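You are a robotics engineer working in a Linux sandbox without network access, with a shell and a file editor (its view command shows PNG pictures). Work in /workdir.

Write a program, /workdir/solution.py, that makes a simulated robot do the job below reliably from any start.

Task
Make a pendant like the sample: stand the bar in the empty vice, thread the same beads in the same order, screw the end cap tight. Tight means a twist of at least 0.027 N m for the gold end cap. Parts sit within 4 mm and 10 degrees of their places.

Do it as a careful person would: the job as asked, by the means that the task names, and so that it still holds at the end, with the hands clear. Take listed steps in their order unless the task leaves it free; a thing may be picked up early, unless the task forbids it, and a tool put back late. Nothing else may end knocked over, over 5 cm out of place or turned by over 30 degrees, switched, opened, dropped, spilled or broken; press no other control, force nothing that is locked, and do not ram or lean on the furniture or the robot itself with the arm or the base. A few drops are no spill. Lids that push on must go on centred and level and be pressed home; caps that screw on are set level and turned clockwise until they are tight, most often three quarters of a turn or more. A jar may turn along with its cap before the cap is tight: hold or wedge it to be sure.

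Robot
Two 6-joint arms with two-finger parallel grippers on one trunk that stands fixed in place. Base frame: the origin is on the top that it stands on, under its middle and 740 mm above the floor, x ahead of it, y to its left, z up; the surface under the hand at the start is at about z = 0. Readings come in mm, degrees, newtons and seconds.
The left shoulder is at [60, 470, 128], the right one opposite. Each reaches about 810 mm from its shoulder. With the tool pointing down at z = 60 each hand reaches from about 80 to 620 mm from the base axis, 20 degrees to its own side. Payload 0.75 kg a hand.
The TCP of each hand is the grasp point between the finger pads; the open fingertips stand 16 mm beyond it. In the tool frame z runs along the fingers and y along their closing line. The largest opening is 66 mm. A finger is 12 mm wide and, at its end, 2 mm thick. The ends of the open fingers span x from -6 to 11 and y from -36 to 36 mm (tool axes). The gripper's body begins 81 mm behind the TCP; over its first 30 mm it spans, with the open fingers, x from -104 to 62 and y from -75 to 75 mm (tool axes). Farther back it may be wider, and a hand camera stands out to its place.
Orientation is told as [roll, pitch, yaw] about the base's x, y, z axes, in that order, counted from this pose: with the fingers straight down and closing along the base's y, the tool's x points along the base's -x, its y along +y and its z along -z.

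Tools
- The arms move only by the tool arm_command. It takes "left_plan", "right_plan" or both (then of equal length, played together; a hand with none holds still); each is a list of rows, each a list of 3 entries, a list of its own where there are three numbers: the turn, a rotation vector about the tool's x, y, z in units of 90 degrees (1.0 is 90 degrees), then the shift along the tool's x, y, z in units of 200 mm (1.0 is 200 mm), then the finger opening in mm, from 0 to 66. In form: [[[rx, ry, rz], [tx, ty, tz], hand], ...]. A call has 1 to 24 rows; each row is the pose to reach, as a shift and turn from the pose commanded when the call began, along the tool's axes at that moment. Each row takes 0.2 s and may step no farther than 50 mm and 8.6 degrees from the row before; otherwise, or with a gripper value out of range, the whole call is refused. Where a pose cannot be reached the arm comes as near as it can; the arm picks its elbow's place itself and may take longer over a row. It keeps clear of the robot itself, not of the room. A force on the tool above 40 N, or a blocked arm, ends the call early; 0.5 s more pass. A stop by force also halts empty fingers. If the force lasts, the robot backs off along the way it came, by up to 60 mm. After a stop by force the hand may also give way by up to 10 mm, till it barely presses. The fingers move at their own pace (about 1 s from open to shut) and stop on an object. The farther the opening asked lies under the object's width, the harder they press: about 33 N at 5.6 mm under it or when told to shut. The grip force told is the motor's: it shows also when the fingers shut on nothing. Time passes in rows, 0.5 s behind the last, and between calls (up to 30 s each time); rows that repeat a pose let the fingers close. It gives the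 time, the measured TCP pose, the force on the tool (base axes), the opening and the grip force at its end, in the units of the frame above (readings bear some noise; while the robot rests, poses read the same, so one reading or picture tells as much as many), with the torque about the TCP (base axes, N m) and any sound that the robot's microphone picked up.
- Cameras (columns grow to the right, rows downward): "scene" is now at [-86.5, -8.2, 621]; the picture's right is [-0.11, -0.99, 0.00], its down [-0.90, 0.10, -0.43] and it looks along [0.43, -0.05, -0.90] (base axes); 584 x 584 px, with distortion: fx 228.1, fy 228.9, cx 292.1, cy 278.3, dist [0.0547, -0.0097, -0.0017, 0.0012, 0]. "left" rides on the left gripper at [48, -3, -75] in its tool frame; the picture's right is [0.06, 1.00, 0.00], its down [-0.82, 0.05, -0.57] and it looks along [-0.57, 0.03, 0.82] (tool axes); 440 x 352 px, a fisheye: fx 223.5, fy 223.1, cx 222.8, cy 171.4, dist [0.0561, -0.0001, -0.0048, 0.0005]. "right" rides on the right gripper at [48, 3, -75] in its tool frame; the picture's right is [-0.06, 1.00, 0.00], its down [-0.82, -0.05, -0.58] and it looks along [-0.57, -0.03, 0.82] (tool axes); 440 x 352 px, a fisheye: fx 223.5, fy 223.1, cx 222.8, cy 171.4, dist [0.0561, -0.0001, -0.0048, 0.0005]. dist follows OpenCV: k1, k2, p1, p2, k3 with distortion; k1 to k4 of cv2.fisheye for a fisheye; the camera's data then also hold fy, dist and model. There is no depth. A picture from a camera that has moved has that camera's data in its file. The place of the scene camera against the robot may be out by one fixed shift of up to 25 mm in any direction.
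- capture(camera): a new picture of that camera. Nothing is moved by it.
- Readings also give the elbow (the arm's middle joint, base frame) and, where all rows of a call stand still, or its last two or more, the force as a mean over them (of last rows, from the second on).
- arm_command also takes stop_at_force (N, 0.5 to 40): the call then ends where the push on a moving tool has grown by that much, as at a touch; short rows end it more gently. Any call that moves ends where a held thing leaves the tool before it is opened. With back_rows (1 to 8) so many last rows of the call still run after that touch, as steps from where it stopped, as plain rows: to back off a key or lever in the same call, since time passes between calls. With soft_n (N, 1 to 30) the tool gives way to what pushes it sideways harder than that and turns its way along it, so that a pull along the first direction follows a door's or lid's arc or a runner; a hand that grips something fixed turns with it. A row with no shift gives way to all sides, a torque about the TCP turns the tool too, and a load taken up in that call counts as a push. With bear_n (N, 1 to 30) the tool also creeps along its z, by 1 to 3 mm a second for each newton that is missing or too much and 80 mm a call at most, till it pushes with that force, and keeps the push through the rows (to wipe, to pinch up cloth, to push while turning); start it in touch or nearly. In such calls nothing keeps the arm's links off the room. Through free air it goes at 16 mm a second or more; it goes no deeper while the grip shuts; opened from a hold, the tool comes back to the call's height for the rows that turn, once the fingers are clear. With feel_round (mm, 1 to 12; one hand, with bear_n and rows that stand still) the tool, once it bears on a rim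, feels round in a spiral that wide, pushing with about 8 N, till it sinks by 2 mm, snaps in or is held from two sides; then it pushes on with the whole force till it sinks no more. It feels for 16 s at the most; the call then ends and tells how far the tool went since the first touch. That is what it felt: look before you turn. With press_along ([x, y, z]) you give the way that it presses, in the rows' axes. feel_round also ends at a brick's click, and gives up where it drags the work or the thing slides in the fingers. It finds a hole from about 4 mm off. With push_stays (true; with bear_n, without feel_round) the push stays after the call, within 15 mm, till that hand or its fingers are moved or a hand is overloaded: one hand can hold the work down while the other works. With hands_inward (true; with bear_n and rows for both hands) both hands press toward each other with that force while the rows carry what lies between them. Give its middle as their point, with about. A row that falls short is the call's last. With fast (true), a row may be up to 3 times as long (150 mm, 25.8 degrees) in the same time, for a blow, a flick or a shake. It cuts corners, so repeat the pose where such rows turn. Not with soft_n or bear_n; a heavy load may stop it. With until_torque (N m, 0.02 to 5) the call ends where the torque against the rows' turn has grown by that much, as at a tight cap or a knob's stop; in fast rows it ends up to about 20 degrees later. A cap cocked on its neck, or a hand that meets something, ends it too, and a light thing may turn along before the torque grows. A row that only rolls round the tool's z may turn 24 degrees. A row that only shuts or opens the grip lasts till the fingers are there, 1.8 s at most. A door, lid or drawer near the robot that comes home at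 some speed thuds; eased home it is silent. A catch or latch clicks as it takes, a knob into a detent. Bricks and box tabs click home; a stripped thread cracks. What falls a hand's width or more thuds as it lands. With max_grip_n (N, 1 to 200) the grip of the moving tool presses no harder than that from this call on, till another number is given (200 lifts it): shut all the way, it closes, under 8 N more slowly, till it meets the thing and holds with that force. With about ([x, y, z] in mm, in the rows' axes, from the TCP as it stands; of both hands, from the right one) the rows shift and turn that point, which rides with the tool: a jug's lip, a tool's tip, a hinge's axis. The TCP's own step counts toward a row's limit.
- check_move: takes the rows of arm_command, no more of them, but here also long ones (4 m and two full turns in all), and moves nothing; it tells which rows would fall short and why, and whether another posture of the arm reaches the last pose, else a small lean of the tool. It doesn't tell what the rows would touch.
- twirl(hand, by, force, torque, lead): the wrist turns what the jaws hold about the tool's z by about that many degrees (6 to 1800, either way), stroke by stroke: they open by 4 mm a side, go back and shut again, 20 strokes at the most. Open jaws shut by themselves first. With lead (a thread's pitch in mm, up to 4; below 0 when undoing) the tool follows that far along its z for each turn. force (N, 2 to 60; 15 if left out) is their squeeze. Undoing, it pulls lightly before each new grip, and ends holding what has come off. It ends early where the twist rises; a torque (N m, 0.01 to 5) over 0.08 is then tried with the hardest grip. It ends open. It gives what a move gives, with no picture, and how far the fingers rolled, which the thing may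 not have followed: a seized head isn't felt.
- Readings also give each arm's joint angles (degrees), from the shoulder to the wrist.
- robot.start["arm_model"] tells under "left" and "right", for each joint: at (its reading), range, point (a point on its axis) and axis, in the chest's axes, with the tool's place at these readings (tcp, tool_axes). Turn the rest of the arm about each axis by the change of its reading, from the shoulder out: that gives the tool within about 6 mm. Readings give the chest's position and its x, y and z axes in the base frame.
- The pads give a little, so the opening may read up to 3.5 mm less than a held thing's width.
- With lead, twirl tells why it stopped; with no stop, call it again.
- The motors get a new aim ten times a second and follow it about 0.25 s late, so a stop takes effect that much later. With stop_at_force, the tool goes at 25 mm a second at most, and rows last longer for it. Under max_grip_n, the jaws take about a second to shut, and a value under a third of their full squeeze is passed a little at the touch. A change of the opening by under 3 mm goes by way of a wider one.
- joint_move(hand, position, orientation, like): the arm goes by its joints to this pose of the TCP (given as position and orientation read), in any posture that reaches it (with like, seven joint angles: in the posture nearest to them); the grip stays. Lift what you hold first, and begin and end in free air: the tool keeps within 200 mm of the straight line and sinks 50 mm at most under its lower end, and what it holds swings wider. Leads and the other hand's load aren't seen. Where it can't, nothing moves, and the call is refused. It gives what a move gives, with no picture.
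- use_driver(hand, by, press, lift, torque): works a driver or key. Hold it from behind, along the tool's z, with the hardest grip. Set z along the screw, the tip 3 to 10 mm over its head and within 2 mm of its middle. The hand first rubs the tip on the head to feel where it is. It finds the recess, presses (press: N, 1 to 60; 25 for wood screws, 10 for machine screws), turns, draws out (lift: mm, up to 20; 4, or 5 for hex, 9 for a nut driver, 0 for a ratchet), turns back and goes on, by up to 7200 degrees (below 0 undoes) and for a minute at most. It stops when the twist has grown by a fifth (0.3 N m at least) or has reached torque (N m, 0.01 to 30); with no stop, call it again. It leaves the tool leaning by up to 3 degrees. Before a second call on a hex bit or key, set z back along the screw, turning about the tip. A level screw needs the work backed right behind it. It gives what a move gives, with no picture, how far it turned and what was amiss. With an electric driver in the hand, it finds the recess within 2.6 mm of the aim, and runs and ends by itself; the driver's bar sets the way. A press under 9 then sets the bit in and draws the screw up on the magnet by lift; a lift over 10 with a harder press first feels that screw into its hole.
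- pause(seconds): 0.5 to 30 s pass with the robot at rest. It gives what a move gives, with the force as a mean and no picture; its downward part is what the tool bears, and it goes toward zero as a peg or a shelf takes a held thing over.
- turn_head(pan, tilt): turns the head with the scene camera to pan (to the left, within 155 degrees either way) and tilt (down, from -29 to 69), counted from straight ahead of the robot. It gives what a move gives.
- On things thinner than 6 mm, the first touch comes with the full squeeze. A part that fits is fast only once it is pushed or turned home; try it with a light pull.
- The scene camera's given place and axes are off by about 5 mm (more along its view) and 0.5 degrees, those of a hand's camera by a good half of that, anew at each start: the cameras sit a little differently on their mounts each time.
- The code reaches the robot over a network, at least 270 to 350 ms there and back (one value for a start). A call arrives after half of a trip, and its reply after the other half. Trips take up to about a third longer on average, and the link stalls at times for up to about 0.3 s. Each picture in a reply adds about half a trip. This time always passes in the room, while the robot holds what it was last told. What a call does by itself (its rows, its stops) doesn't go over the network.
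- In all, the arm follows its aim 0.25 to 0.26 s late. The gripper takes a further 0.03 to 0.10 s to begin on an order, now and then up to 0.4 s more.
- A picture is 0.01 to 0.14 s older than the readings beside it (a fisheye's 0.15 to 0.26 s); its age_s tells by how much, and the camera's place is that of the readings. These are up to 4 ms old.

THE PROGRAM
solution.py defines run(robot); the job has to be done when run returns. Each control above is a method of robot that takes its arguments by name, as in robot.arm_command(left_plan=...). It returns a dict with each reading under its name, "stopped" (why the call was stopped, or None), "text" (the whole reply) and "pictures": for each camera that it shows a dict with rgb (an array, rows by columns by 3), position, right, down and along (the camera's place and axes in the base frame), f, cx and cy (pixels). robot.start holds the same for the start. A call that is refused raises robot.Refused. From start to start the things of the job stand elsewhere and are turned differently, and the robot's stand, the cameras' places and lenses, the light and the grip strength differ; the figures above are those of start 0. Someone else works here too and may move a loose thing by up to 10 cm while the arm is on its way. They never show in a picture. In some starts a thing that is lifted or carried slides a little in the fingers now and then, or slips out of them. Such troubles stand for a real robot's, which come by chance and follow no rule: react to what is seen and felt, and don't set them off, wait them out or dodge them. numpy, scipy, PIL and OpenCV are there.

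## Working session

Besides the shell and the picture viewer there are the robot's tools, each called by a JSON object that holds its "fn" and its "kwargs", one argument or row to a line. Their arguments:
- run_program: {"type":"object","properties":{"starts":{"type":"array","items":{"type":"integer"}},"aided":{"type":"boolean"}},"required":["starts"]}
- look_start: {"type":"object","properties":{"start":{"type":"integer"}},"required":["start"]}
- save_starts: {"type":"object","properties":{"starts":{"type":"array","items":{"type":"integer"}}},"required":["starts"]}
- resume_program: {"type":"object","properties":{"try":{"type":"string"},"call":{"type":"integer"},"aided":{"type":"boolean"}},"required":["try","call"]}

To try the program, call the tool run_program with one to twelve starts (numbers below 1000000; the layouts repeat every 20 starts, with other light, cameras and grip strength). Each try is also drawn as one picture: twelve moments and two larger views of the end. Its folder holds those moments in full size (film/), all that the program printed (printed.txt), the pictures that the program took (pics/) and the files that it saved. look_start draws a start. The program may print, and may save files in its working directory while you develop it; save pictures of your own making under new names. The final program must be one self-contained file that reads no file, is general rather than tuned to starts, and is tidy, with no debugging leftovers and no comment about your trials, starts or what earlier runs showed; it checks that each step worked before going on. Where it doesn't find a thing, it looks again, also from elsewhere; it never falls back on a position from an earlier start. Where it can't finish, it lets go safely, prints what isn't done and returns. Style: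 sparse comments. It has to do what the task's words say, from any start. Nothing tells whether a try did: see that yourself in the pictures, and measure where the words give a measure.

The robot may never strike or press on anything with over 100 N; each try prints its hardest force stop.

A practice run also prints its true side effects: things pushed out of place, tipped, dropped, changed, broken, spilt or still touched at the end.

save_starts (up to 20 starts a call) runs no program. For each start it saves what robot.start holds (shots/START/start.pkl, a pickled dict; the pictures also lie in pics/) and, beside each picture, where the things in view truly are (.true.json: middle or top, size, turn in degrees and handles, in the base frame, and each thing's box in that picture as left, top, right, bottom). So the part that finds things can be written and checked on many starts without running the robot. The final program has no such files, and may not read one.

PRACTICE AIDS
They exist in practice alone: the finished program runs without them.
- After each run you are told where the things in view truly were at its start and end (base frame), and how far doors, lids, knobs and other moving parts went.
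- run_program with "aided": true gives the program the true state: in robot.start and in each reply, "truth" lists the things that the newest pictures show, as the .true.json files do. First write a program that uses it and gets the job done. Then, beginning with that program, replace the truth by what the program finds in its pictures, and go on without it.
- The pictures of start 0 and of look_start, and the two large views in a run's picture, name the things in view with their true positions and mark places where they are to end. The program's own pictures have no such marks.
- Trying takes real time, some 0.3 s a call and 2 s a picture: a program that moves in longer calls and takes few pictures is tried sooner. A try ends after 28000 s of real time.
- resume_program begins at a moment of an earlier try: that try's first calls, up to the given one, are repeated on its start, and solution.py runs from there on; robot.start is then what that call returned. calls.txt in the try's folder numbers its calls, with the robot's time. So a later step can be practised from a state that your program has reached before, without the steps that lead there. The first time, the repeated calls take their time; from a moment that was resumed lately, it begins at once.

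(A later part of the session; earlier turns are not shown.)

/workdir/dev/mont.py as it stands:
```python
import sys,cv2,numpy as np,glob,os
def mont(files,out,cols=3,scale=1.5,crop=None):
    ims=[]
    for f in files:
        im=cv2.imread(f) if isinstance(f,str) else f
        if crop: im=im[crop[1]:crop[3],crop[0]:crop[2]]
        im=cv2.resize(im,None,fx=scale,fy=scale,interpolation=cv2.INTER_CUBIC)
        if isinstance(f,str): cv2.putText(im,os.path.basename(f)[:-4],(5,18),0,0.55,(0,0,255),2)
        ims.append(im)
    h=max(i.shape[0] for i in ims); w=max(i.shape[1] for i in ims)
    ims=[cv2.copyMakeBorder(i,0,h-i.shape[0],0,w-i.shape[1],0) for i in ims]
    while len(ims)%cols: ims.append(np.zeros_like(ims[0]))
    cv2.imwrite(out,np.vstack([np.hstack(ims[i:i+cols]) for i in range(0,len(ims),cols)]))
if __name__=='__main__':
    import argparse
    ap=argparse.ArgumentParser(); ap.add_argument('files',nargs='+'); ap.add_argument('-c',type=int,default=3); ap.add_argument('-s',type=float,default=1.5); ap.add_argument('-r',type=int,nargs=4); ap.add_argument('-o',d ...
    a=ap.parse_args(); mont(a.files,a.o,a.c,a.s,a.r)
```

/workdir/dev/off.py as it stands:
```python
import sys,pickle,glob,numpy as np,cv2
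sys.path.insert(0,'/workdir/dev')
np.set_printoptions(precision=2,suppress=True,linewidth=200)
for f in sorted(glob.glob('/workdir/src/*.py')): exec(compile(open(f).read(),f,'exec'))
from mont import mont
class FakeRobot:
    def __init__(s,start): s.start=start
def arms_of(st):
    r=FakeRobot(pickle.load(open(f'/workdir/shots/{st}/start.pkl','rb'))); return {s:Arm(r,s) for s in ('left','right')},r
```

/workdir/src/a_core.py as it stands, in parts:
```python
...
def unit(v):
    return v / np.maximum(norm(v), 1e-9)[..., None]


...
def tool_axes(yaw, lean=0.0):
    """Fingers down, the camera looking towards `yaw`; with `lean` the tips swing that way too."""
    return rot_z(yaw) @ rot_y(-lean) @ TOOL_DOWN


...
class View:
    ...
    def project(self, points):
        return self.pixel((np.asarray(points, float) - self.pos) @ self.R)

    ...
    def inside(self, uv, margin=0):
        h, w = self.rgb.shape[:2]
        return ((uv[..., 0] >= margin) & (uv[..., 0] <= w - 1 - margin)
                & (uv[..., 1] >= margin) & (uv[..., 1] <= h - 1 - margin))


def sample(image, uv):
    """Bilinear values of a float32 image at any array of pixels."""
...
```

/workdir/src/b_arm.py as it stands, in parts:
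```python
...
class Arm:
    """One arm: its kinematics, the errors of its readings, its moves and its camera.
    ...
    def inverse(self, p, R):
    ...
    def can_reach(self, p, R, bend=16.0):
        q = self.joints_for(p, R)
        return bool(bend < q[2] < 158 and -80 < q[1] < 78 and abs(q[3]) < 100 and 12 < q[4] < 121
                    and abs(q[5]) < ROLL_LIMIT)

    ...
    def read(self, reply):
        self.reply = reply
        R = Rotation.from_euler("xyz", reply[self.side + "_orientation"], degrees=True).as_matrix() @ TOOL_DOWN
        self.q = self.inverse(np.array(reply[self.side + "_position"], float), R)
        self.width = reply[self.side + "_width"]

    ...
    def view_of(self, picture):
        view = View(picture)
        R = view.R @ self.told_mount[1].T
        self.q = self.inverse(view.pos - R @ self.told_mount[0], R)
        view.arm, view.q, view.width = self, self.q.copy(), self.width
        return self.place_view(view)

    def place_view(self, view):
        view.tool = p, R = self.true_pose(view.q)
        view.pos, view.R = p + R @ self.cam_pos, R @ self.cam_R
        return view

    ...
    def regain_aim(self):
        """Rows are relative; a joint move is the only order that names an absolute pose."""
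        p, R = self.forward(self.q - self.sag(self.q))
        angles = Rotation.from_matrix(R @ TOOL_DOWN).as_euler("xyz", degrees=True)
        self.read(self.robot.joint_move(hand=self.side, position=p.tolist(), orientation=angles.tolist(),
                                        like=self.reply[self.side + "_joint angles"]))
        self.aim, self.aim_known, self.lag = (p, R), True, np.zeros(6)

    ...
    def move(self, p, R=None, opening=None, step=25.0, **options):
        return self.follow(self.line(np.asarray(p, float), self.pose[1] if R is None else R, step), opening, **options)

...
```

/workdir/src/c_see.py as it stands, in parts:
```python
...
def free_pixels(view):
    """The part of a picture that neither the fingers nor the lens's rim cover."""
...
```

View /workdir/tmp/layouts.png

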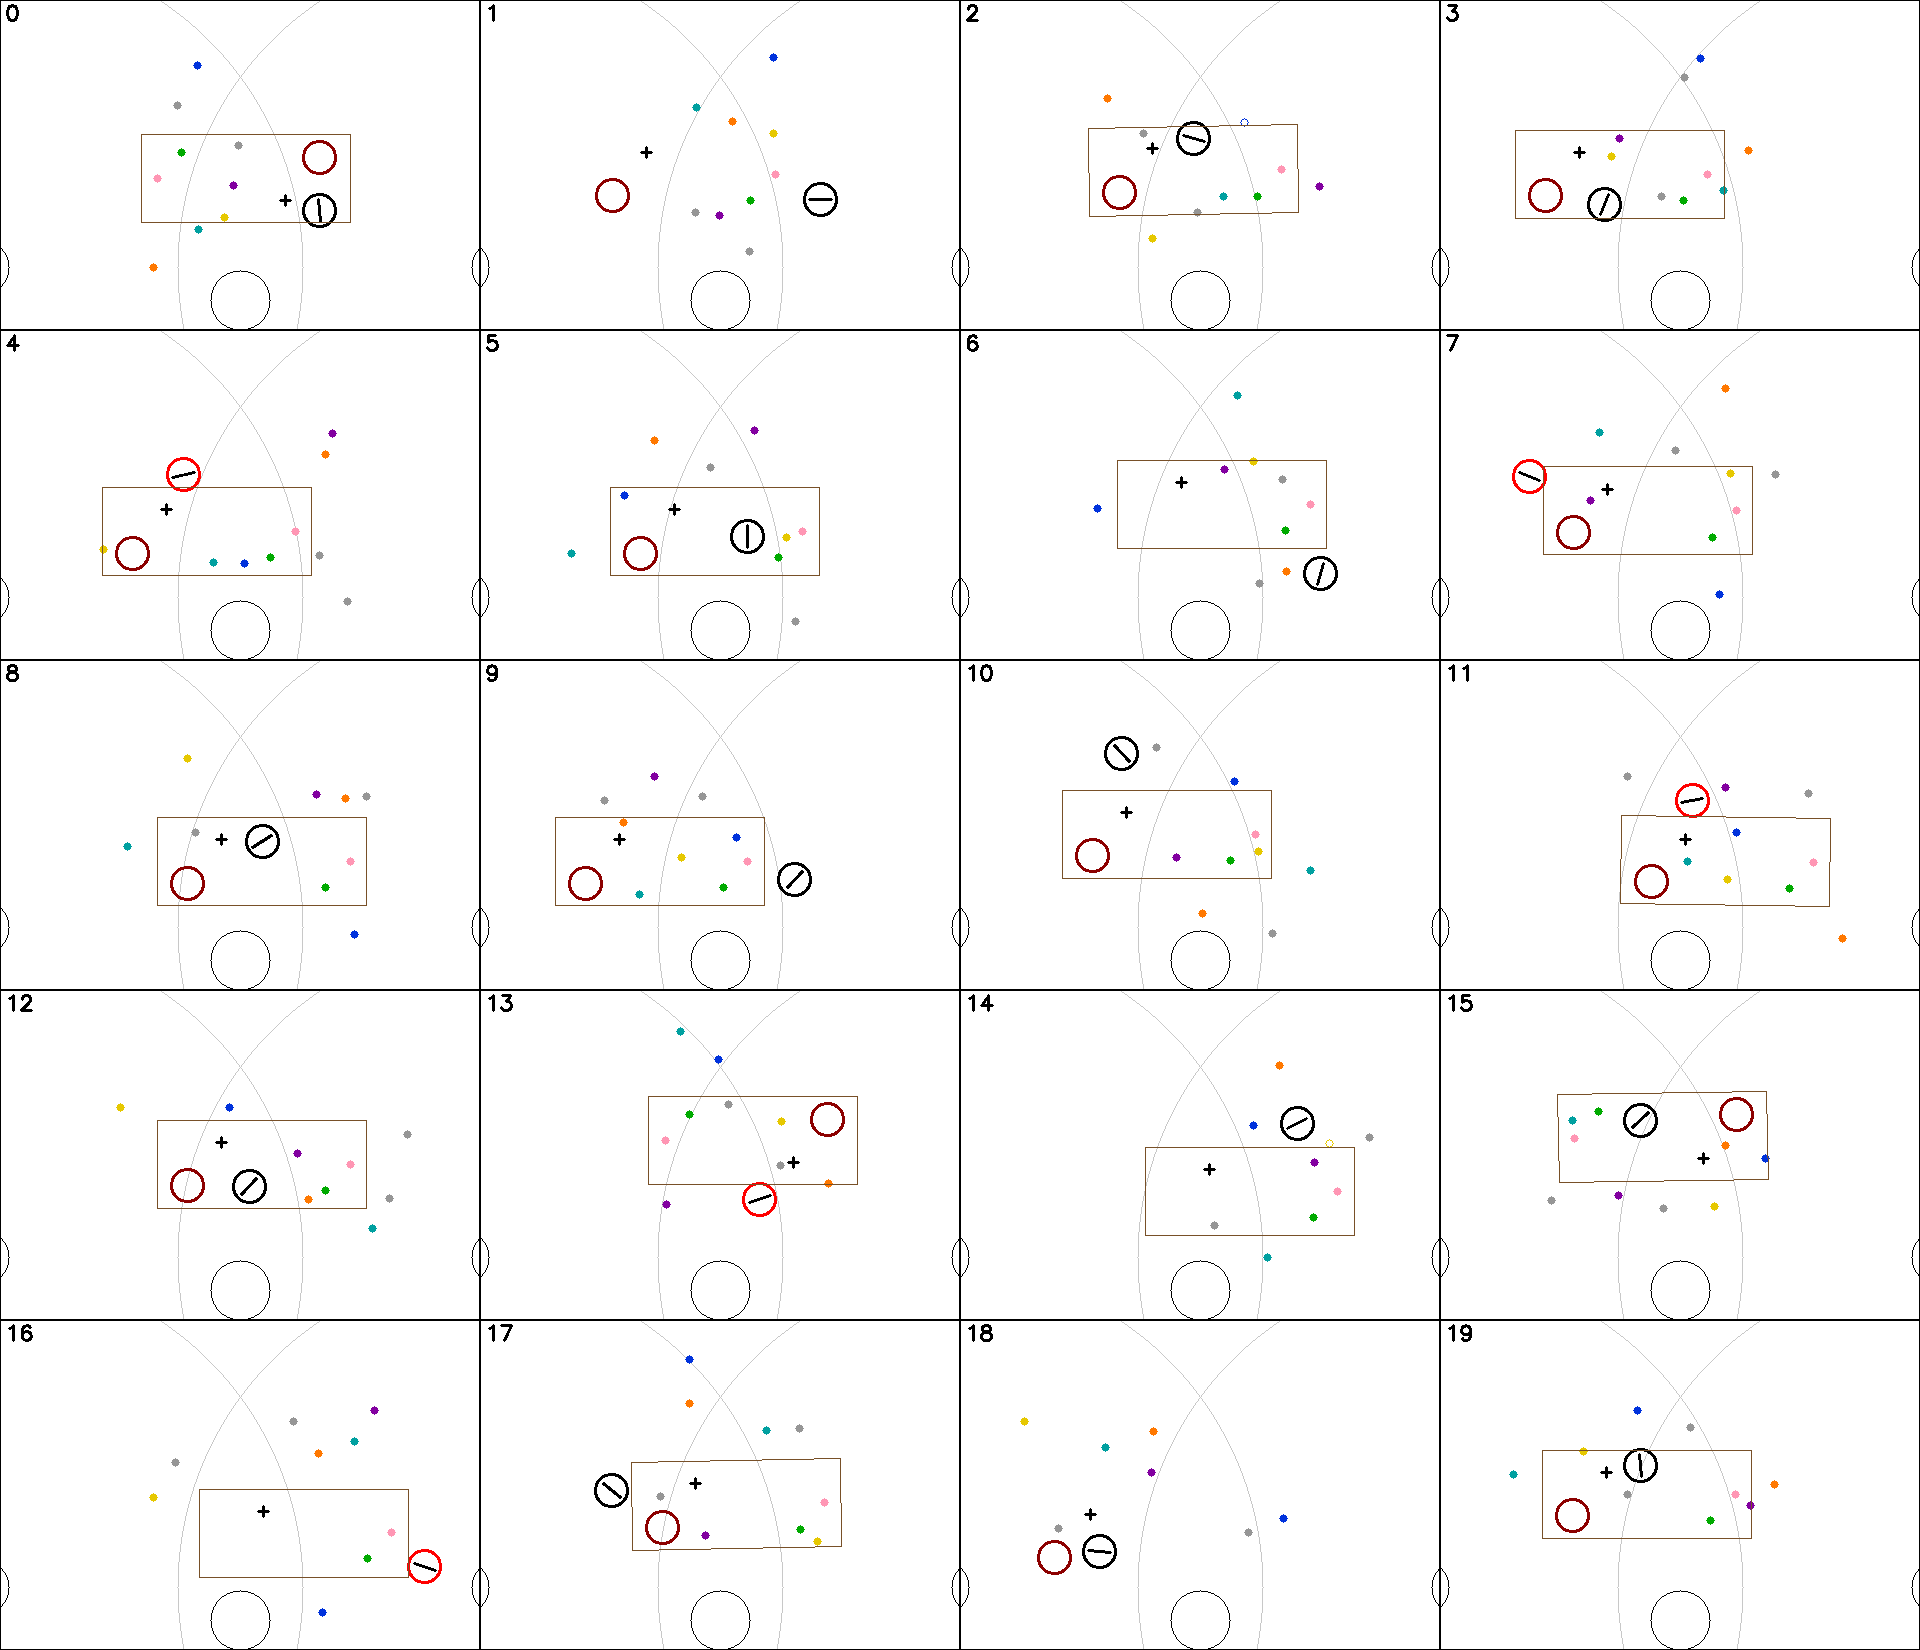

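```bash
cd /workdir && cat > tmp/t2.py <<'E'
exec(open('dev/off.py').read())
arms,r=arms_of(0); A=arms['right']
v0=A.view_of(r.start['pictures']['right']); free=cv2.erode(free_pixels(v0),np.ones((17,17)),borderValue=0,borderType=cv2.BORDER_CONSTANT)
x,y=np.meshgrid(np.arange(-10,510,20.),np.arange(-390,100,20.),indexing='ij')
P=np.stack([x,y,x*0+10],-1).reshape(-1,3)
ok=(np.hypot(P[:,0],P[:,1])>75)&(np.hypot(P[:,0],P[:,1])<520)&(np.hypot(P[:,0]-60,P[:,1]+470)>100)
P=P[ok]
wt=np.where(P[:,1]>10,0.3,1)
C=[];Q=[]
for px in range(0,460,40):
  for py in range(-360,60,40):
    if np.hypot(px,py)<190: continue
    for z in (180,220):
      for yaw in range(-180,180,30):
        for lean in (-20,-10,0,10,20):
            p=np.array([px,py,z],float);R=tool_axes(yaw,lean)
            if not A.can_reach(p,R,30): continue
            q=A.inverse(p,R)
            if q[4]>112 or abs(q[5])>120 or q[2]>135: continue
            v0.q=q;A.place_view(v0);uv=v0.project(P)
            ray=unit(P-v0.pos);sl=np.degrees(np.arccos(-ray[:,2]))
            vis=v0.inside(uv,8)&(sample(free,uv)>.5)
            C.append((px,py,z,yaw,lean));Q.append(vis*np.clip((50-sl)/15,0,1)*(1 if z==180 else .9))
Q=np.array(Q);print(Q.shape)
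def val(cov): return ((1-0.3**cov)*wt).sum(-1)
for n in (5,6,7):
    sel=[]
    for k in range(n): sel.append(int(val(Q[sel].sum(0)+Q).argmax()))
    for it in range(6):
        for k in range(n):
            o=sel[:k]+sel[k+1:]; sel[k]=int(val(Q[o].sum(0)+Q).argmax())
    cov=Q[sel].sum(0)[wt==1]
    print(n,[C[i] for i in sel],(cov<0.3).mean(),(cov<0.9).mean(),(cov<1.8).mean())
    for i in sel: print('   ',A.inverse(np.array(C[i][:3],float),tool_axes(*C[i][3:])))
E
python tmp/t2.py
```

```text
(7123, 572)
5 [(240, -160, 220, -60, -20), (360, -80, 220, 150, -20), (200, -120, 220, 0, -20), (120, -280, 220, 0, -20), (240, -160, 220, 120, -20)] 0.0 0.0020920502092050207 0.14853556485355648
    [ 49.54   5.75  88.94  19.17  79.   106.89]
    [ 60.43  38.48  43.79 -20.18  97.41 -92.25]
    [59.26 20.52 70.75 17.31 98.85 60.42]
    [ 56.01 -13.3  106.71  16.63  97.76  56.65]
    [ 68.47  18.48  73.48 -15.8  100.4  -52.71]
6 [(200, -160, 220, -60, -20), (120, -280, 220, 0, -20), (240, -120, 220, 120, -20), (280, -160, 220, -60, -20), (200, -200, 220, 120, -20), (360, -40, 220, -180, -20)] 0.0 0.0 0.0502092050209205
    [ 55.26   1.18  93.79  18.52  76.89 112.32]
    [ 56.01 -13.3  106.71  16.63  97.76  56.65]
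    [ 70.41  26.04  63.   -15.55 103.73 -51.6 ]
    [ 44.65  10.85  83.08  19.56  81.33 102.48]
    [ 72.21   8.74  85.56 -14.87  99.13 -48.43]
    [  61.7    38.67   43.48  -17.54   88.15 -119.22]
7 [(280, -120, 220, -60, -20), (240, -120, 220, 120, -20), (160, -120, 220, 0, -20), (240, -200, 220, -60, -20), (200, -200, 220, 120, -20), (360, -80, 220, 150, -20), (120, -320, 220, 0, -20)] 0.0 0.0 0.02092050209205021
    [ 48.87  16.4   76.2   19.12  81.19 106.95]
    [ 70.41  26.04  63.   -15.55 103.73 -51.6 ]
    [64.34 16.82 75.66 18.06 96.16 64.93]
    [ 44.58   0.27  94.71  19.62  80.37 102.06]
    [ 72.21   8.74  85.56 -14.87  99.13 -48.43]
    [ 60.43  38.48  43.79 -20.18  97.41 -92.25]
    [ 49.5  -19.62 111.2   15.38 101.31  50.82]
```

```bash
cd /workdir && python - <<'E'
exec(open('dev/off.py').read())
for st in range(20):
    arms,r=arms_of(st); s=r.start
    print(st,s['left_position'],s['right_position'],s['left_orientation'],s['head pan, tilt'],s['chest position'])
E
cat > tmp/main.py <<'E'


import pickle
SURVEY = [((360, -80, 210), 150, -20), ((300, -110, 185), 75, 0), ((240, -130, 210), 120, -20), ((200, -120, 210), 0, -20),
          ((240, -160, 210), -60, -20), ((120, -290, 210), 0, -20), ((210, -250, 185), 60, 0)]
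def mirrored(arm, p, yaw, lean):
    s = -1 if arm.side == "left" else 1
    return np.array(p, float) * [1, s, 1], tool_axes(s * yaw, lean)
def run(robot):
    arms = [Arm(robot, s) for s in ("left", "right")]
    log = []
    for a in arms: a.regain_aim()
    arms[1].move(*mirrored(arms[1], (260, -400, 270), 20, 0), step=40)
    for a in arms:
        for pose in SURVEY:
            a.move(*mirrored(a, *pose), step=40, hold=2)
            if a.reply["stopped"] or not a.aim_known: print(a.side, pose, a.reply["text"][:200])
            r = robot.capture(camera=a.side)
            log.append((a.side, a.reply, r["pictures"][a.side], r.get("truth")))
        a.move(*mirrored(a, (260, -400, 270), 20, 0), step=40)
    r = robot.capture(camera="scene")
    pickle.dump((robot.start, log, r), open("log.pkl", "wb"))
E
cat src/a_core.py src/b_arm.py tmp/main.py > solution.py
```

```text
0 [326.3, 134.7, 225.3] [312.2, -165.0, 271.3] [1.0, 0.8, -0.2] [-6.3, 64.3] [0.2, 0.0, 127.9]
1 [396.6, 469.9, 290.2] [299.5, -292.5, 296.9] [0.0, 1.0, -0.3] [1.6, 56.6] [-0.2, -0.0, 128.1]
2 [283.5, 52.8, 262.4] [312.5, -164.6, 254.0] [1.1, 0.6, -0.4] [-10.2, 68.8] [0.1, 0.1, 127.9]
3 [315.0, 275.2, 255.2] [287.5, -8.7, 223.5] [0.6, 0.9, -0.2] [-4.3, 60.4] [-0.1, -0.1, 127.9]
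4 [321.5, 146.1, 225.3] [342.4, -79.2, 223.6] [0.9, 0.8, -0.2] [4.0, 63.3] [0.1, 0.1, 128.1]
5 [342.6, 82.1, 224.1] [303.4, -179.9, 254.2] [1.0, 0.8, -0.4] [6.0, 66.4] [-0.1, -0.0, 128.1]
6 [396.4, 471.1, 291.6] [317.5, -272.4, 299.3] [0.0, 1.1, 0.0] [6.3, 68.8] [0.2, -0.0, 128.1]
7 [334.1, 252.3, 269.2] [346.2, -61.0, 223.8] [0.8, 0.9, -0.2] [6.4, 68.8] [-0.0, 0.0, 128.0]
8 [288.3, 4.3, 225.4] [436.7, -367.4, 226.0] [0.9, 0.5, -0.4] [-13.9, 56.9] [-0.0, 0.1, 128.0]
9 [335.7, 106.8, 224.3] [317.3, -153.9, 225.3] [1.0, 0.7, -0.3] [-4.6, 64.9] [-0.1, 0.1, 128.0]
10 [288.3, 206.6, 272.5] [339.3, -91.0, 224.4] [0.9, 0.7, -0.2] [2.7, 68.8] [0.0, 0.1, 128.2]
11 [282.9, 57.1, 260.9] [355.5, -218.6, 225.9] [1.1, 0.6, -0.4] [-11.5, 64.7] [-0.2, 0.1, 128.1]
12 [339.4, 94.7, 224.0] [360.8, -210.6, 225.8] [1.1, 0.8, -0.4] [-10.1, 53.9] [0.1, 0.0, 128.1]
13 [347.7, 55.0, 223.1] [376.5, -234.9, 225.8] [1.2, 0.8, -0.5] [4.2, 58.7] [0.0, -0.2, 128.2]
14 [395.8, 469.3, 247.4] [280.8, -349.5, 253.4] [0.1, 1.1, -0.3] [-10.6, 62.1] [0.1, -0.1, 128.1]
15 [362.3, 207.6, 225.4] [327.3, -127.9, 224.7] [0.8, 0.9, -0.2] [9.4, 67.1] [-0.1, 0.1, 128.0]
16 [396.2, 468.9, 268.9] [347.3, -392.6, 275.8] [0.2, 1.1, -0.1] [-22.5, 59.3] [0.1, 0.1, 128.0]
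17 [301.8, 185.8, 283.0] [275.8, -82.3, 278.7] [0.9, 0.7, -0.2] [6.9, 59.3] [0.0, -0.0, 128.0]
18 [344.1, 464.2, 328.3] [394.4, -470.2, 202.4] [0.2, 1.0, 0.0] [3.9, 56.0] [-0.1, -0.0, 128.0]
19 [371.3, 308.5, 261.7] [286.0, -29.4, 245.2] [0.6, 0.9, -0.2] [19.2, 48.8] [-0.1, -0.1, 128.1]
```

{"fn": "run_program", "kwargs": {
  "starts": [0,1,2,3,4,5,6,7,8,9],
  "aided": true
}}

```text
start 0: the program ran to its end; ended at 78 s after 36 calls; force stops 0; side effects: none; picture: runs/009_start0/film.png
truly, at the start (base frame, mm): bead vice middle [162.0, -145.0, 24.0], turned -174.0 degrees; pendant bar middle [181.0, -83.0, 57.0], turned 0.0 degrees; silver spacer bead middle [353.0, 113.0, 4.0], turned -138.0 degrees; teal drum bead middle [129.0, 76.0, 6.0], turned 56.0 degrees; purple drum bead middle [208.0, 12.0, 18.0], turned 43.0 degrees; orange drum bead middle [59.0, 158.0, 6.0], turned -55.0 degrees; blue drum bead middle [426.0, 78.0, 6.0], turned 4.0 degrees; silver spacer bead middle [281.0, 2.0, 16.0], turned 152.0 degrees; gold end cap middle [150.0, 28.0, 18.0], turned 80.0 degrees; green drum bead middle [269.0, 106.0, 18.0], turned -90.0 degrees; pink drum bead middle [221.0, 150.0, 18.0], turned -90.0 degrees; sample pendant middle [260.0, -145.0, 64.0], turned -90.0 degrees; beading board middle [221.0, -10.0, 13.0], turned -90.0 degrees
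truly, at the end (base frame, mm): bead vice middle [162.0, -145.0, 24.0], turned -174.0 degrees; pendant bar middle [181.0, -83.0, 57.0], turned 0.0 degrees; silver spacer bead middle [353.0, 113.0, 4.0], turned -138.0 degrees; teal drum bead middle [129.0, 76.0, 6.0], turned 56.0 degrees; purple drum bead middle [208.0, 12.0, 18.0], turned 43.0 degrees; orange drum bead middle [59.0, 158.0, 6.0], turned -55.0 degrees; blue drum bead middle [426.0, 78.0, 6.0], turned 4.0 degrees; gold end cap middle [150.0, 28.0, 18.0], turned 80.0 degrees; sample pendant middle [260.0, -145.0, 64.0], turned -90.0 degrees; pink drum bead middle [221.0, 150.0, 18.0], turned -90.0 degrees; green drum bead middle [269.0, 106.0, 18.0], turned -90.0 degrees

start 1: the program ran to its end; ended at 77 s after 36 calls; force stops 0; side effects: none; picture: runs/009_start1/film.png
truly, at the start (base frame, mm): bead vice middle [183.0, -182.0, 12.0], turned -89.0 degrees; pendant bar middle [269.0, 133.0, 57.0], turned 180.0 degrees; silver spacer bead middle [159.0, 44.0, 16.0], turned 0.0 degrees; teal drum bead middle [350.0, 42.0, 6.0], turned -32.0 degrees; purple drum bead middle [154.0, 1.0, 18.0], turned 143.0 degrees; orange drum bead middle [324.0, -22.0, 6.0], turned -175.0 degrees; blue drum bead middle [440.0, -97.0, 6.0], turned -151.0 degrees; silver spacer bead middle [89.0, -53.0, 4.0], turned 83.0 degrees; gold end cap middle [302.0, -98.0, 18.0], turned 74.0 degrees; pink drum bead middle [229.0, -100.0, 18.0], turned 90.0 degrees; green drum bead middle [181.0, -56.0, 18.0], turned 90.0 degrees; sample pendant middle [190.0, 195.0, 64.0], turned 90.0 degrees
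truly, at the end (base frame, mm): bead vice middle [183.0, -182.0, 12.0], turned -89.0 degrees; pendant bar middle [269.0, 133.0, 57.0], turned 180.0 degrees; silver spacer bead middle [159.0, 44.0, 16.0], turned 0.0 degrees; teal drum bead middle [350.0, 42.0, 6.0], turned -32.0 degrees; purple drum bead middle [154.0, 1.0, 18.0], turned 143.0 degrees; orange drum bead middle [324.0, -22.0, 6.0], turned -175.0 degrees; blue drum bead middle [440.0, -97.0, 6.0], turned -151.0 degrees; silver spacer bead middle [89.0, -53.0, 4.0], turned 83.0 degrees; gold end cap middle [302.0, -98.0, 18.0], turned 74.0 degrees; sample pendant middle [190.0, 195.0, 64.0], turned 90.0 degrees; pink drum bead middle [229.0, -100.0, 18.0], turned 90.0 degrees; beading board middle [229.0, 60.0, 13.0], turned 90.0 degrees; green drum bead middle [181.0, -56.0, 18.0], turned 90.0 degrees

start 2: the program ran to its end; ended at 77 s after 36 calls; force stops 0; side effects: none; picture: runs/009_start2/film.png
truly, at the start (base frame, mm): bead vice middle [293.0, 11.0, 24.0], turned 74.0 degrees; pendant bar middle [275.0, 86.0, 57.0], turned -179.0 degrees; silver spacer bead middle [159.0, 5.0, 16.0], turned 11.0 degrees; teal drum bead middle [188.0, -43.0, 18.0], turned -61.0 degrees; purple drum bead middle [206.0, -217.0, 6.0], turned 113.0 degrees; orange drum bead middle [367.0, 168.0, 6.0], turned -39.0 degrees; blue drum bead middle [323.0, -81.0, 7.0], turned -85.0 degrees; silver spacer bead middle [303.0, 103.0, 16.0], turned -148.0 degrees; gold end cap middle [111.0, 86.0, 6.0], turned 97.0 degrees; pink drum bead middle [238.0, -148.0, 18.0], turned 91.0 degrees; beading board middle [236.0, 12.0, 13.0], turned 91.0 degrees; sample pendant middle [196.0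, 147.0, 64.0], turned 91.0 degrees; green drum bead middle [189.0, -105.0, 18.0], turned 91.0 degrees
truly, at the end (base frame, mm): bead vice middle [293.0, 11.0, 24.0], turned 74.0 degrees; pendant bar middle [275.0, 86.0, 57.0], turned -179.0 degrees; silver spacer bead middle [159.0, 5.0, 16.0], turned 11.0 degrees; teal drum bead middle [188.0, -43.0, 18.0], turned -61.0 degrees; purple drum bead middle [206.0, -217.0, 6.0], turned 113.0 degrees; orange drum bead middle [367.0, 168.0, 6.0], turned -39.0 degrees; blue drum bead middle [323.0, -81.0, 7.0], turned -85.0 degrees; silver spacer bead middle [303.0, 103.0, 16.0], turned -148.0 degrees; gold end cap middle [111.0, 86.0, 6.0], turned 97.0 degrees; pink drum bead middle [238.0, -148.0, 18.0], turned 91.0 degrees; sample pendant middle [196.0, 147.0, 64.0], turned 91.0 degrees; green drum bead middle [189.0, -105.0, 18.0], turned 91.0 degrees

start 3: the program ran to its end; ended at 79 s after 36 calls; force stops 0; side effects: none; picture: runs/009_start3/film.png
truly, at the start (base frame, mm): bead vice middle [174.0, 138.0, 24.0], turned 159.0 degrees; pendant bar middle [269.0, 183.0, 57.0], turned 180.0 degrees; silver spacer bead middle [189.0, 34.0, 16.0], turned -152.0 degrees; teal drum bead middle [199.0, -79.0, 18.0], turned -141.0 degrees; purple drum bead middle [293.0, 110.0, 18.0], turned 83.0 degrees; orange drum bead middle [272.0, -125.0, 6.0], turned -6.0 degrees; blue drum bead middle [439.0, -38.0, 6.0], turned 114.0 degrees; silver spacer bead middle [404.0, -9.0, 4.0], turned -177.0 degrees; gold end cap middle [261.0, 124.0, 18.0], turned 104.0 degrees; pink drum bead middle [229.0, -50.0, 18.0], turned 90.0 degrees; green drum bead middle [181.0, -6.0, 18.0], turned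 90.0 degrees; beading board middle [229.0, 110.0, 13.0], turned 90.0 degrees; sample pendant middle [190.0, 245.0, 64.0], turned 90.0 degrees
truly, at the end (base frame, mm): bead vice middle [174.0, 138.0, 24.0], turned 159.0 degrees; pendant bar middle [269.0, 183.0, 57.0], turned 180.0 degrees; silver spacer bead middle [189.0, 34.0, 16.0], turned -152.0 degrees; teal drum bead middle [199.0, -79.0, 18.0], turned -141.0 degrees; purple drum bead middle [293.0, 110.0, 18.0], turned 83.0 degrees; orange drum bead middle [272.0, -125.0, 6.0], turned -6.0 degrees; blue drum bead middle [439.0, -38.0, 6.0], turned 114.0 degrees; gold end cap middle [261.0, 124.0, 18.0], turned 104.0 degrees; sample pendant middle [190.0, 245.0, 64.0], turned 90.0 degrees; beading board middle [229.0, 110.0, 13.0], turned 90.0 degrees; pink drum bead middle [229.0, -50.0, 18.0], turned 90.0 degrees

start 4: the program ran to its end; ended at 77 s after 36 calls; force stops 0; side effects: none; picture: runs/009_start4/film.png
truly, at the start (base frame, mm): bead vice middle [282.0, 103.0, 19.0], turned -77.0 degrees; pendant bar middle [219.0, 133.0, 57.0], turned 180.0 degrees; silver spacer bead middle [135.0, -145.0, 4.0], turned -103.0 degrees; teal drum bead middle [123.0, 49.0, 18.0], turned 173.0 degrees; purple drum bead middle [357.0, -168.0, 6.0], turned -141.0 degrees; orange drum bead middle [320.0, -156.0, 6.0], turned -54.0 degrees; blue drum bead middle [121.0, -9.0, 18.0], turned -78.0 degrees; silver spacer bead middle [51.0, -196.0, 4.0], turned 130.0 degrees; gold end cap middle [146.0, 248.0, 18.0], turned -16.0 degrees; pink drum bead middle [179.0, -100.0, 18.0], turned 90.0 degrees; sample pendant middle [140.0, 195.0, 64.0], turned 90.0 degrees; beading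 board middle [179.0, 60.0, 13.0], turned 90.0 degrees; green drum bead middle [131.0, -56.0, 18.0], turned 90.0 degrees
truly, at the end (base frame, mm): bead vice middle [282.0, 103.0, 19.0], turned -77.0 degrees; pendant bar middle [219.0, 133.0, 57.0], turned 180.0 degrees; silver spacer bead middle [135.0, -145.0, 4.0], turned -103.0 degrees; teal drum bead middle [123.0, 49.0, 18.0], turned 173.0 degrees; purple drum bead middle [357.0, -168.0, 6.0], turned -141.0 degrees; orange drum bead middle [320.0, -156.0, 6.0], turned -54.0 degrees; blue drum bead middle [121.0, -9.0, 18.0], turned -78.0 degrees; silver spacer bead middle [51.0, -196.0, 4.0], turned 130.0 degrees; gold end cap middle [146.0, 248.0, 18.0], turned -16.0 degrees; sample pendant middle [140.0, 195.0, 64.0], turned 90.0 degrees; pink drum bead middle [179.0, -100.0, 18.0], turned 90.0 degrees; green drum bead middle [131.0, -56.0, 18.0], turned 90.0 degrees; beading board middle [179.0, 60.0, 13.0], turned 90.0 degrees

start 5: the program ran to its end; ended at 78 s after 36 calls; force stops 0; side effects: none; picture: runs/009_start5/film.png
truly, at the start (base frame, mm): bead vice middle [170.0, -50.0, 24.0], turned 1.0 degrees; pendant bar middle [219.0, 83.0, 57.0], turned 180.0 degrees; silver spacer bead middle [15.0, -138.0, 4.0], turned -62.0 degrees; teal drum bead middle [139.0, 270.0, 6.0], turned -138.0 degrees; purple drum bead middle [363.0, -63.0, 6.0], turned 116.0 degrees; orange drum bead middle [344.0, 119.0, 6.0], turned 45.0 degrees; blue drum bead middle [244.0, 174.0, 18.0], turned 115.0 degrees; silver spacer bead middle [295.0, 17.0, 4.0], turned 38.0 degrees; gold end cap middle [169.0, -120.0, 18.0], turned 110.0 degrees; pink drum bead middle [179.0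, -150.0, 18.0], turned 90.0 degrees; beading board middle [179.0, 10.0, 13.0], turned 90.0 degrees; sample pendant middle [140.0, 145.0, 64.0], turned 90.0 degrees; green drum bead middle [131.0, -106.0, 18.0], turned 90.0 degrees
truly, at the end (base frame, mm): bead vice middle [170.0, -50.0, 24.0], turned 1.0 degrees; pendant bar middle [219.0, 83.0, 57.0], turned 180.0 degrees; silver spacer bead middle [15.0, -138.0, 4.0], turned -62.0 degrees; teal drum bead middle [139.0, 270.0, 6.0], turned -138.0 degrees; purple drum bead middle [363.0, -63.0, 6.0], turned 116.0 degrees; orange drum bead middle [344.0, 119.0, 6.0], turned 45.0 degrees; blue drum bead middle [244.0, 174.0, 18.0], turned 115.0 degrees; silver spacer bead middle [295.0, 17.0, 4.0], turned 38.0 degrees; gold end cap middle [169.0, -120.0, 18.0], turned 110.0 degrees; pink drum bead middle [179.0, -150.0, 18.0], turned 90.0 degrees; sample pendant middle [140.0, 145.0, 64.0], turned 90.0 degrees; green drum bead middle [131.0, -106.0, 18.0], turned 90.0 degrees

start 6: the program ran to its end; ended at 77 s after 36 calls; force stops 0; side effects: none; picture: runs/009_start6/film.png
truly, at the start (base frame, mm): bead vice middle [102.0, -219.0, 12.0], turned 165.0 degrees; pendant bar middle [269.0, 33.0, 57.0], turned 180.0 degrees; silver spacer bead middle [274.0, -150.0, 16.0], turned 77.0 degrees; teal drum bead middle [426.0, -69.0, 6.0], turned -13.0 degrees; purple drum bead middle [291.0, -45.0, 18.0], turned 88.0 degrees; orange drum bead middle [107.0, -157.0, 6.0], turned 147.0 degrees; blue drum bead middle [221.0, 187.0, 6.0], turned 18.0 degrees; silver spacer bead middle [85.0, -108.0, 4.0], turned -85.0 degrees; gold end cap middle [307.0, -97.0, 18.0], turned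 73.0 degrees; pink drum bead middle [229.0, -200.0, 18.0], turned 90.0 degrees; green drum bead middle [181.0, -156.0, 18.0], turned 90.0 degrees; beading board middle [229.0, -40.0, 13.0], turned 90.0 degrees
truly, at the end (base frame, mm): bead vice middle [102.0, -219.0, 12.0], turned 165.0 degrees; pendant bar middle [269.0, 33.0, 57.0], turned 180.0 degrees; silver spacer bead middle [274.0, -150.0, 16.0], turned 77.0 degrees; teal drum bead middle [426.0, -69.0, 6.0], turned -13.0 degrees; purple drum bead middle [291.0, -45.0, 18.0], turned 88.0 degrees; orange drum bead middle [107.0, -157.0, 6.0], turned 147.0 degrees; blue drum bead middle [221.0, 187.0, 6.0], turned 18.0 degrees; silver spacer bead middle [85.0, -108.0, 4.0], turned -85.0 degrees; pink drum bead middle [229.0, -200.0, 18.0], turned 90.0 degrees; green drum bead middle [181.0, -156.0, 18.0], turned 90.0 degrees; sample pendant middle [190.0, 95.0, 64.0], turned 90.0 degrees

start 7: the program ran to its end; ended at 81 s after 36 calls; force stops 0; side effects: none; picture: runs/009_start7/film.png
truly, at the start (base frame, mm): bead vice middle [279.0, 274.0, 18.0], turned 68.0 degrees; pendant bar middle [256.0, 131.0, 57.0], turned -180.0 degrees; silver spacer bead middle [282.0, -173.0, 4.0], turned 133.0 degrees; teal drum bead middle [359.0, 146.0, 6.0], turned -115.0 degrees; purple drum bead middle [235.0, 163.0, 18.0], turned 22.0 degrees; orange drum bead middle [439.0, -82.0, 6.0], turned 111.0 degrees; blue drum bead middle [65.0, -71.0, 6.0], turned 37.0 degrees; silver spacer bead middle [326.0, 8.0, 4.0], turned 140.0 degrees; gold end cap middle [285.0, -91.0, 18.0], turned -70.0 degrees; pink drum bead middle [218.0, -102.0, 18.0], turned 90.0 degrees; green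 drum bead middle [169.0, -59.0, 18.0], turned 90.0 degrees; beading board middle [217.0, 58.0, 13.0], turned 90.0 degrees; sample pendant middle [177.0, 193.0, 64.0], turned 90.0 degrees
truly, at the end (base frame, mm): bead vice middle [279.0, 274.0, 18.0], turned 68.0 degrees; pendant bar middle [256.0, 131.0, 57.0], turned -180.0 degrees; teal drum bead middle [359.0, 146.0, 6.0], turned -115.0 degrees; purple drum bead middle [235.0, 163.0, 18.0], turned 22.0 degrees; blue drum bead middle [65.0, -71.0, 6.0], turned 37.0 degrees; gold end cap middle [285.0, -91.0, 18.0], turned -70.0 degrees; sample pendant middle [177.0, 193.0, 64.0], turned 90.0 degrees; pink drum bead middle [218.0, -102.0, 18.0], turned 90.0 degrees; beading board middle [217.0, 58.0, 13.0], turned 90.0 degrees; green drum bead middle [169.0, -59.0, 18.0], turned 90.0 degrees

start 8: the program ran to its end; ended at 76 s after 36 calls; force stops 0; side effects: none; picture: runs/009_start8/film.png
truly, at the start (base frame, mm): bead vice middle [215.0, -40.0, 24.0], turned 124.0 degrees; pendant bar middle [219.0, 33.0, 57.0], turned -180.0 degrees; silver spacer bead middle [297.0, -230.0, 4.0], turned 172.0 degrees; teal drum bead middle [207.0, 204.0, 6.0], turned 20.0 degrees; purple drum bead middle [301.0, -139.0, 6.0], turned 25.0 degrees; orange drum bead middle [294.0, -191.0, 6.0], turned -133.0 degrees; blue drum bead middle [46.0, -209.0, 6.0], turned 120.0 degrees; silver spacer bead middle [232.0, 81.0, 16.0], turned -39.0 degrees; gold end cap middle [367.0, 95.0, 6.0], turned 170.0 degrees; beading board middle [179.0, -40.0, 13.0], turned 90.0 degrees; sample pendant middle [140.0, 95.0, 64.0], turned 90.0 degrees; green drum bead middle [131.0, -156.0, 18.0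], turned 90.0 degrees; pink drum bead middle [179.0, -200.0, 18.0], turned 90.0 degrees
truly, at the end (base frame, mm): bead vice middle [215.0, -40.0, 24.0], turned 124.0 degrees; pendant bar middle [219.0, 33.0, 57.0], turned -180.0 degrees; silver spacer bead middle [297.0, -230.0, 4.0], turned 172.0 degrees; teal drum bead middle [207.0, 204.0, 6.0], turned 20.0 degrees; purple drum bead middle [301.0, -139.0, 6.0], turned 25.0 degrees; orange drum bead middle [294.0, -191.0, 6.0], turned -133.0 degrees; blue drum bead middle [46.0, -209.0, 6.0], turned 120.0 degrees; silver spacer bead middle [232.0, 81.0, 16.0], turned -39.0 degrees; gold end cap middle [367.0, 95.0, 6.0], turned 170.0 degrees; pink drum bead middle [179.0, -200.0, 18.0], turned 90.0 degrees; green drum bead middle [131.0, -156.0, 18.0], turned 90.0 degrees; sample pendant middle [140.0, 95.0, 64.0], turned 90.0 degrees

start 9: the program ran to its end; ended at 78 s after 36 calls; force stops 0; side effects: none; picture: runs/009_start9/film.png
truly, at the start (base frame, mm): bead vice middle [147.0, -136.0, 12.0], turned 137.0 degrees; pendant bar middle [219.0, 183.0, 57.0], turned 180.0 degrees; silver spacer bead middle [297.0, 31.0, 4.0], turned 20.0 degrees; teal drum bead middle [119.0, 146.0, 18.0], turned 158.0 degrees; purple drum bead middle [333.0, 120.0, 6.0], turned -136.0 degrees; orange drum bead middle [250.0, 175.0, 18.0], turned -63.0 degrees; blue drum bead middle [222.0, -30.0, 18.0], turned -85.0 degrees; silver spacer bead middle [290.0, 210.0, 4.0], turned -142.0 degrees; gold end cap middle [187.0, 70.0, 18.0], turned -139.0 degrees; beading board middle [179.0, 110.0, 13.0], turned 90.0 degrees; pink drum bead middle [179.0, -50.0, 18.0], turned 90.0 degrees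; sample pendant middle [140.0, 245.0, 64.0], turned 90.0 degrees; green drum bead middle [131.0, -6.0, 18.0], turned 90.0 degrees
truly, at the end (base frame, mm): bead vice middle [147.0, -136.0, 12.0], turned 137.0 degrees; pendant bar middle [219.0, 183.0, 57.0], turned 180.0 degrees; teal drum bead middle [119.0, 146.0, 18.0], turned 158.0 degrees; purple drum bead middle [333.0, 120.0, 6.0], turned -136.0 degrees; orange drum bead middle [250.0, 175.0, 18.0], turned -63.0 degrees; blue drum bead middle [222.0, -30.0, 18.0], turned -85.0 degrees; silver spacer bead middle [290.0, 210.0, 4.0], turned -142.0 degrees; gold end cap middle [187.0, 70.0, 18.0], turned -139.0 degrees; sample pendant middle [140.0, 245.0, 64.0], turned 90.0 degrees; beading board middle [179.0, 110.0, 13.0], turned 90.0 degrees; pink drum bead middle [179.0, -50.0, 18.0], turned 90.0 degrees
```

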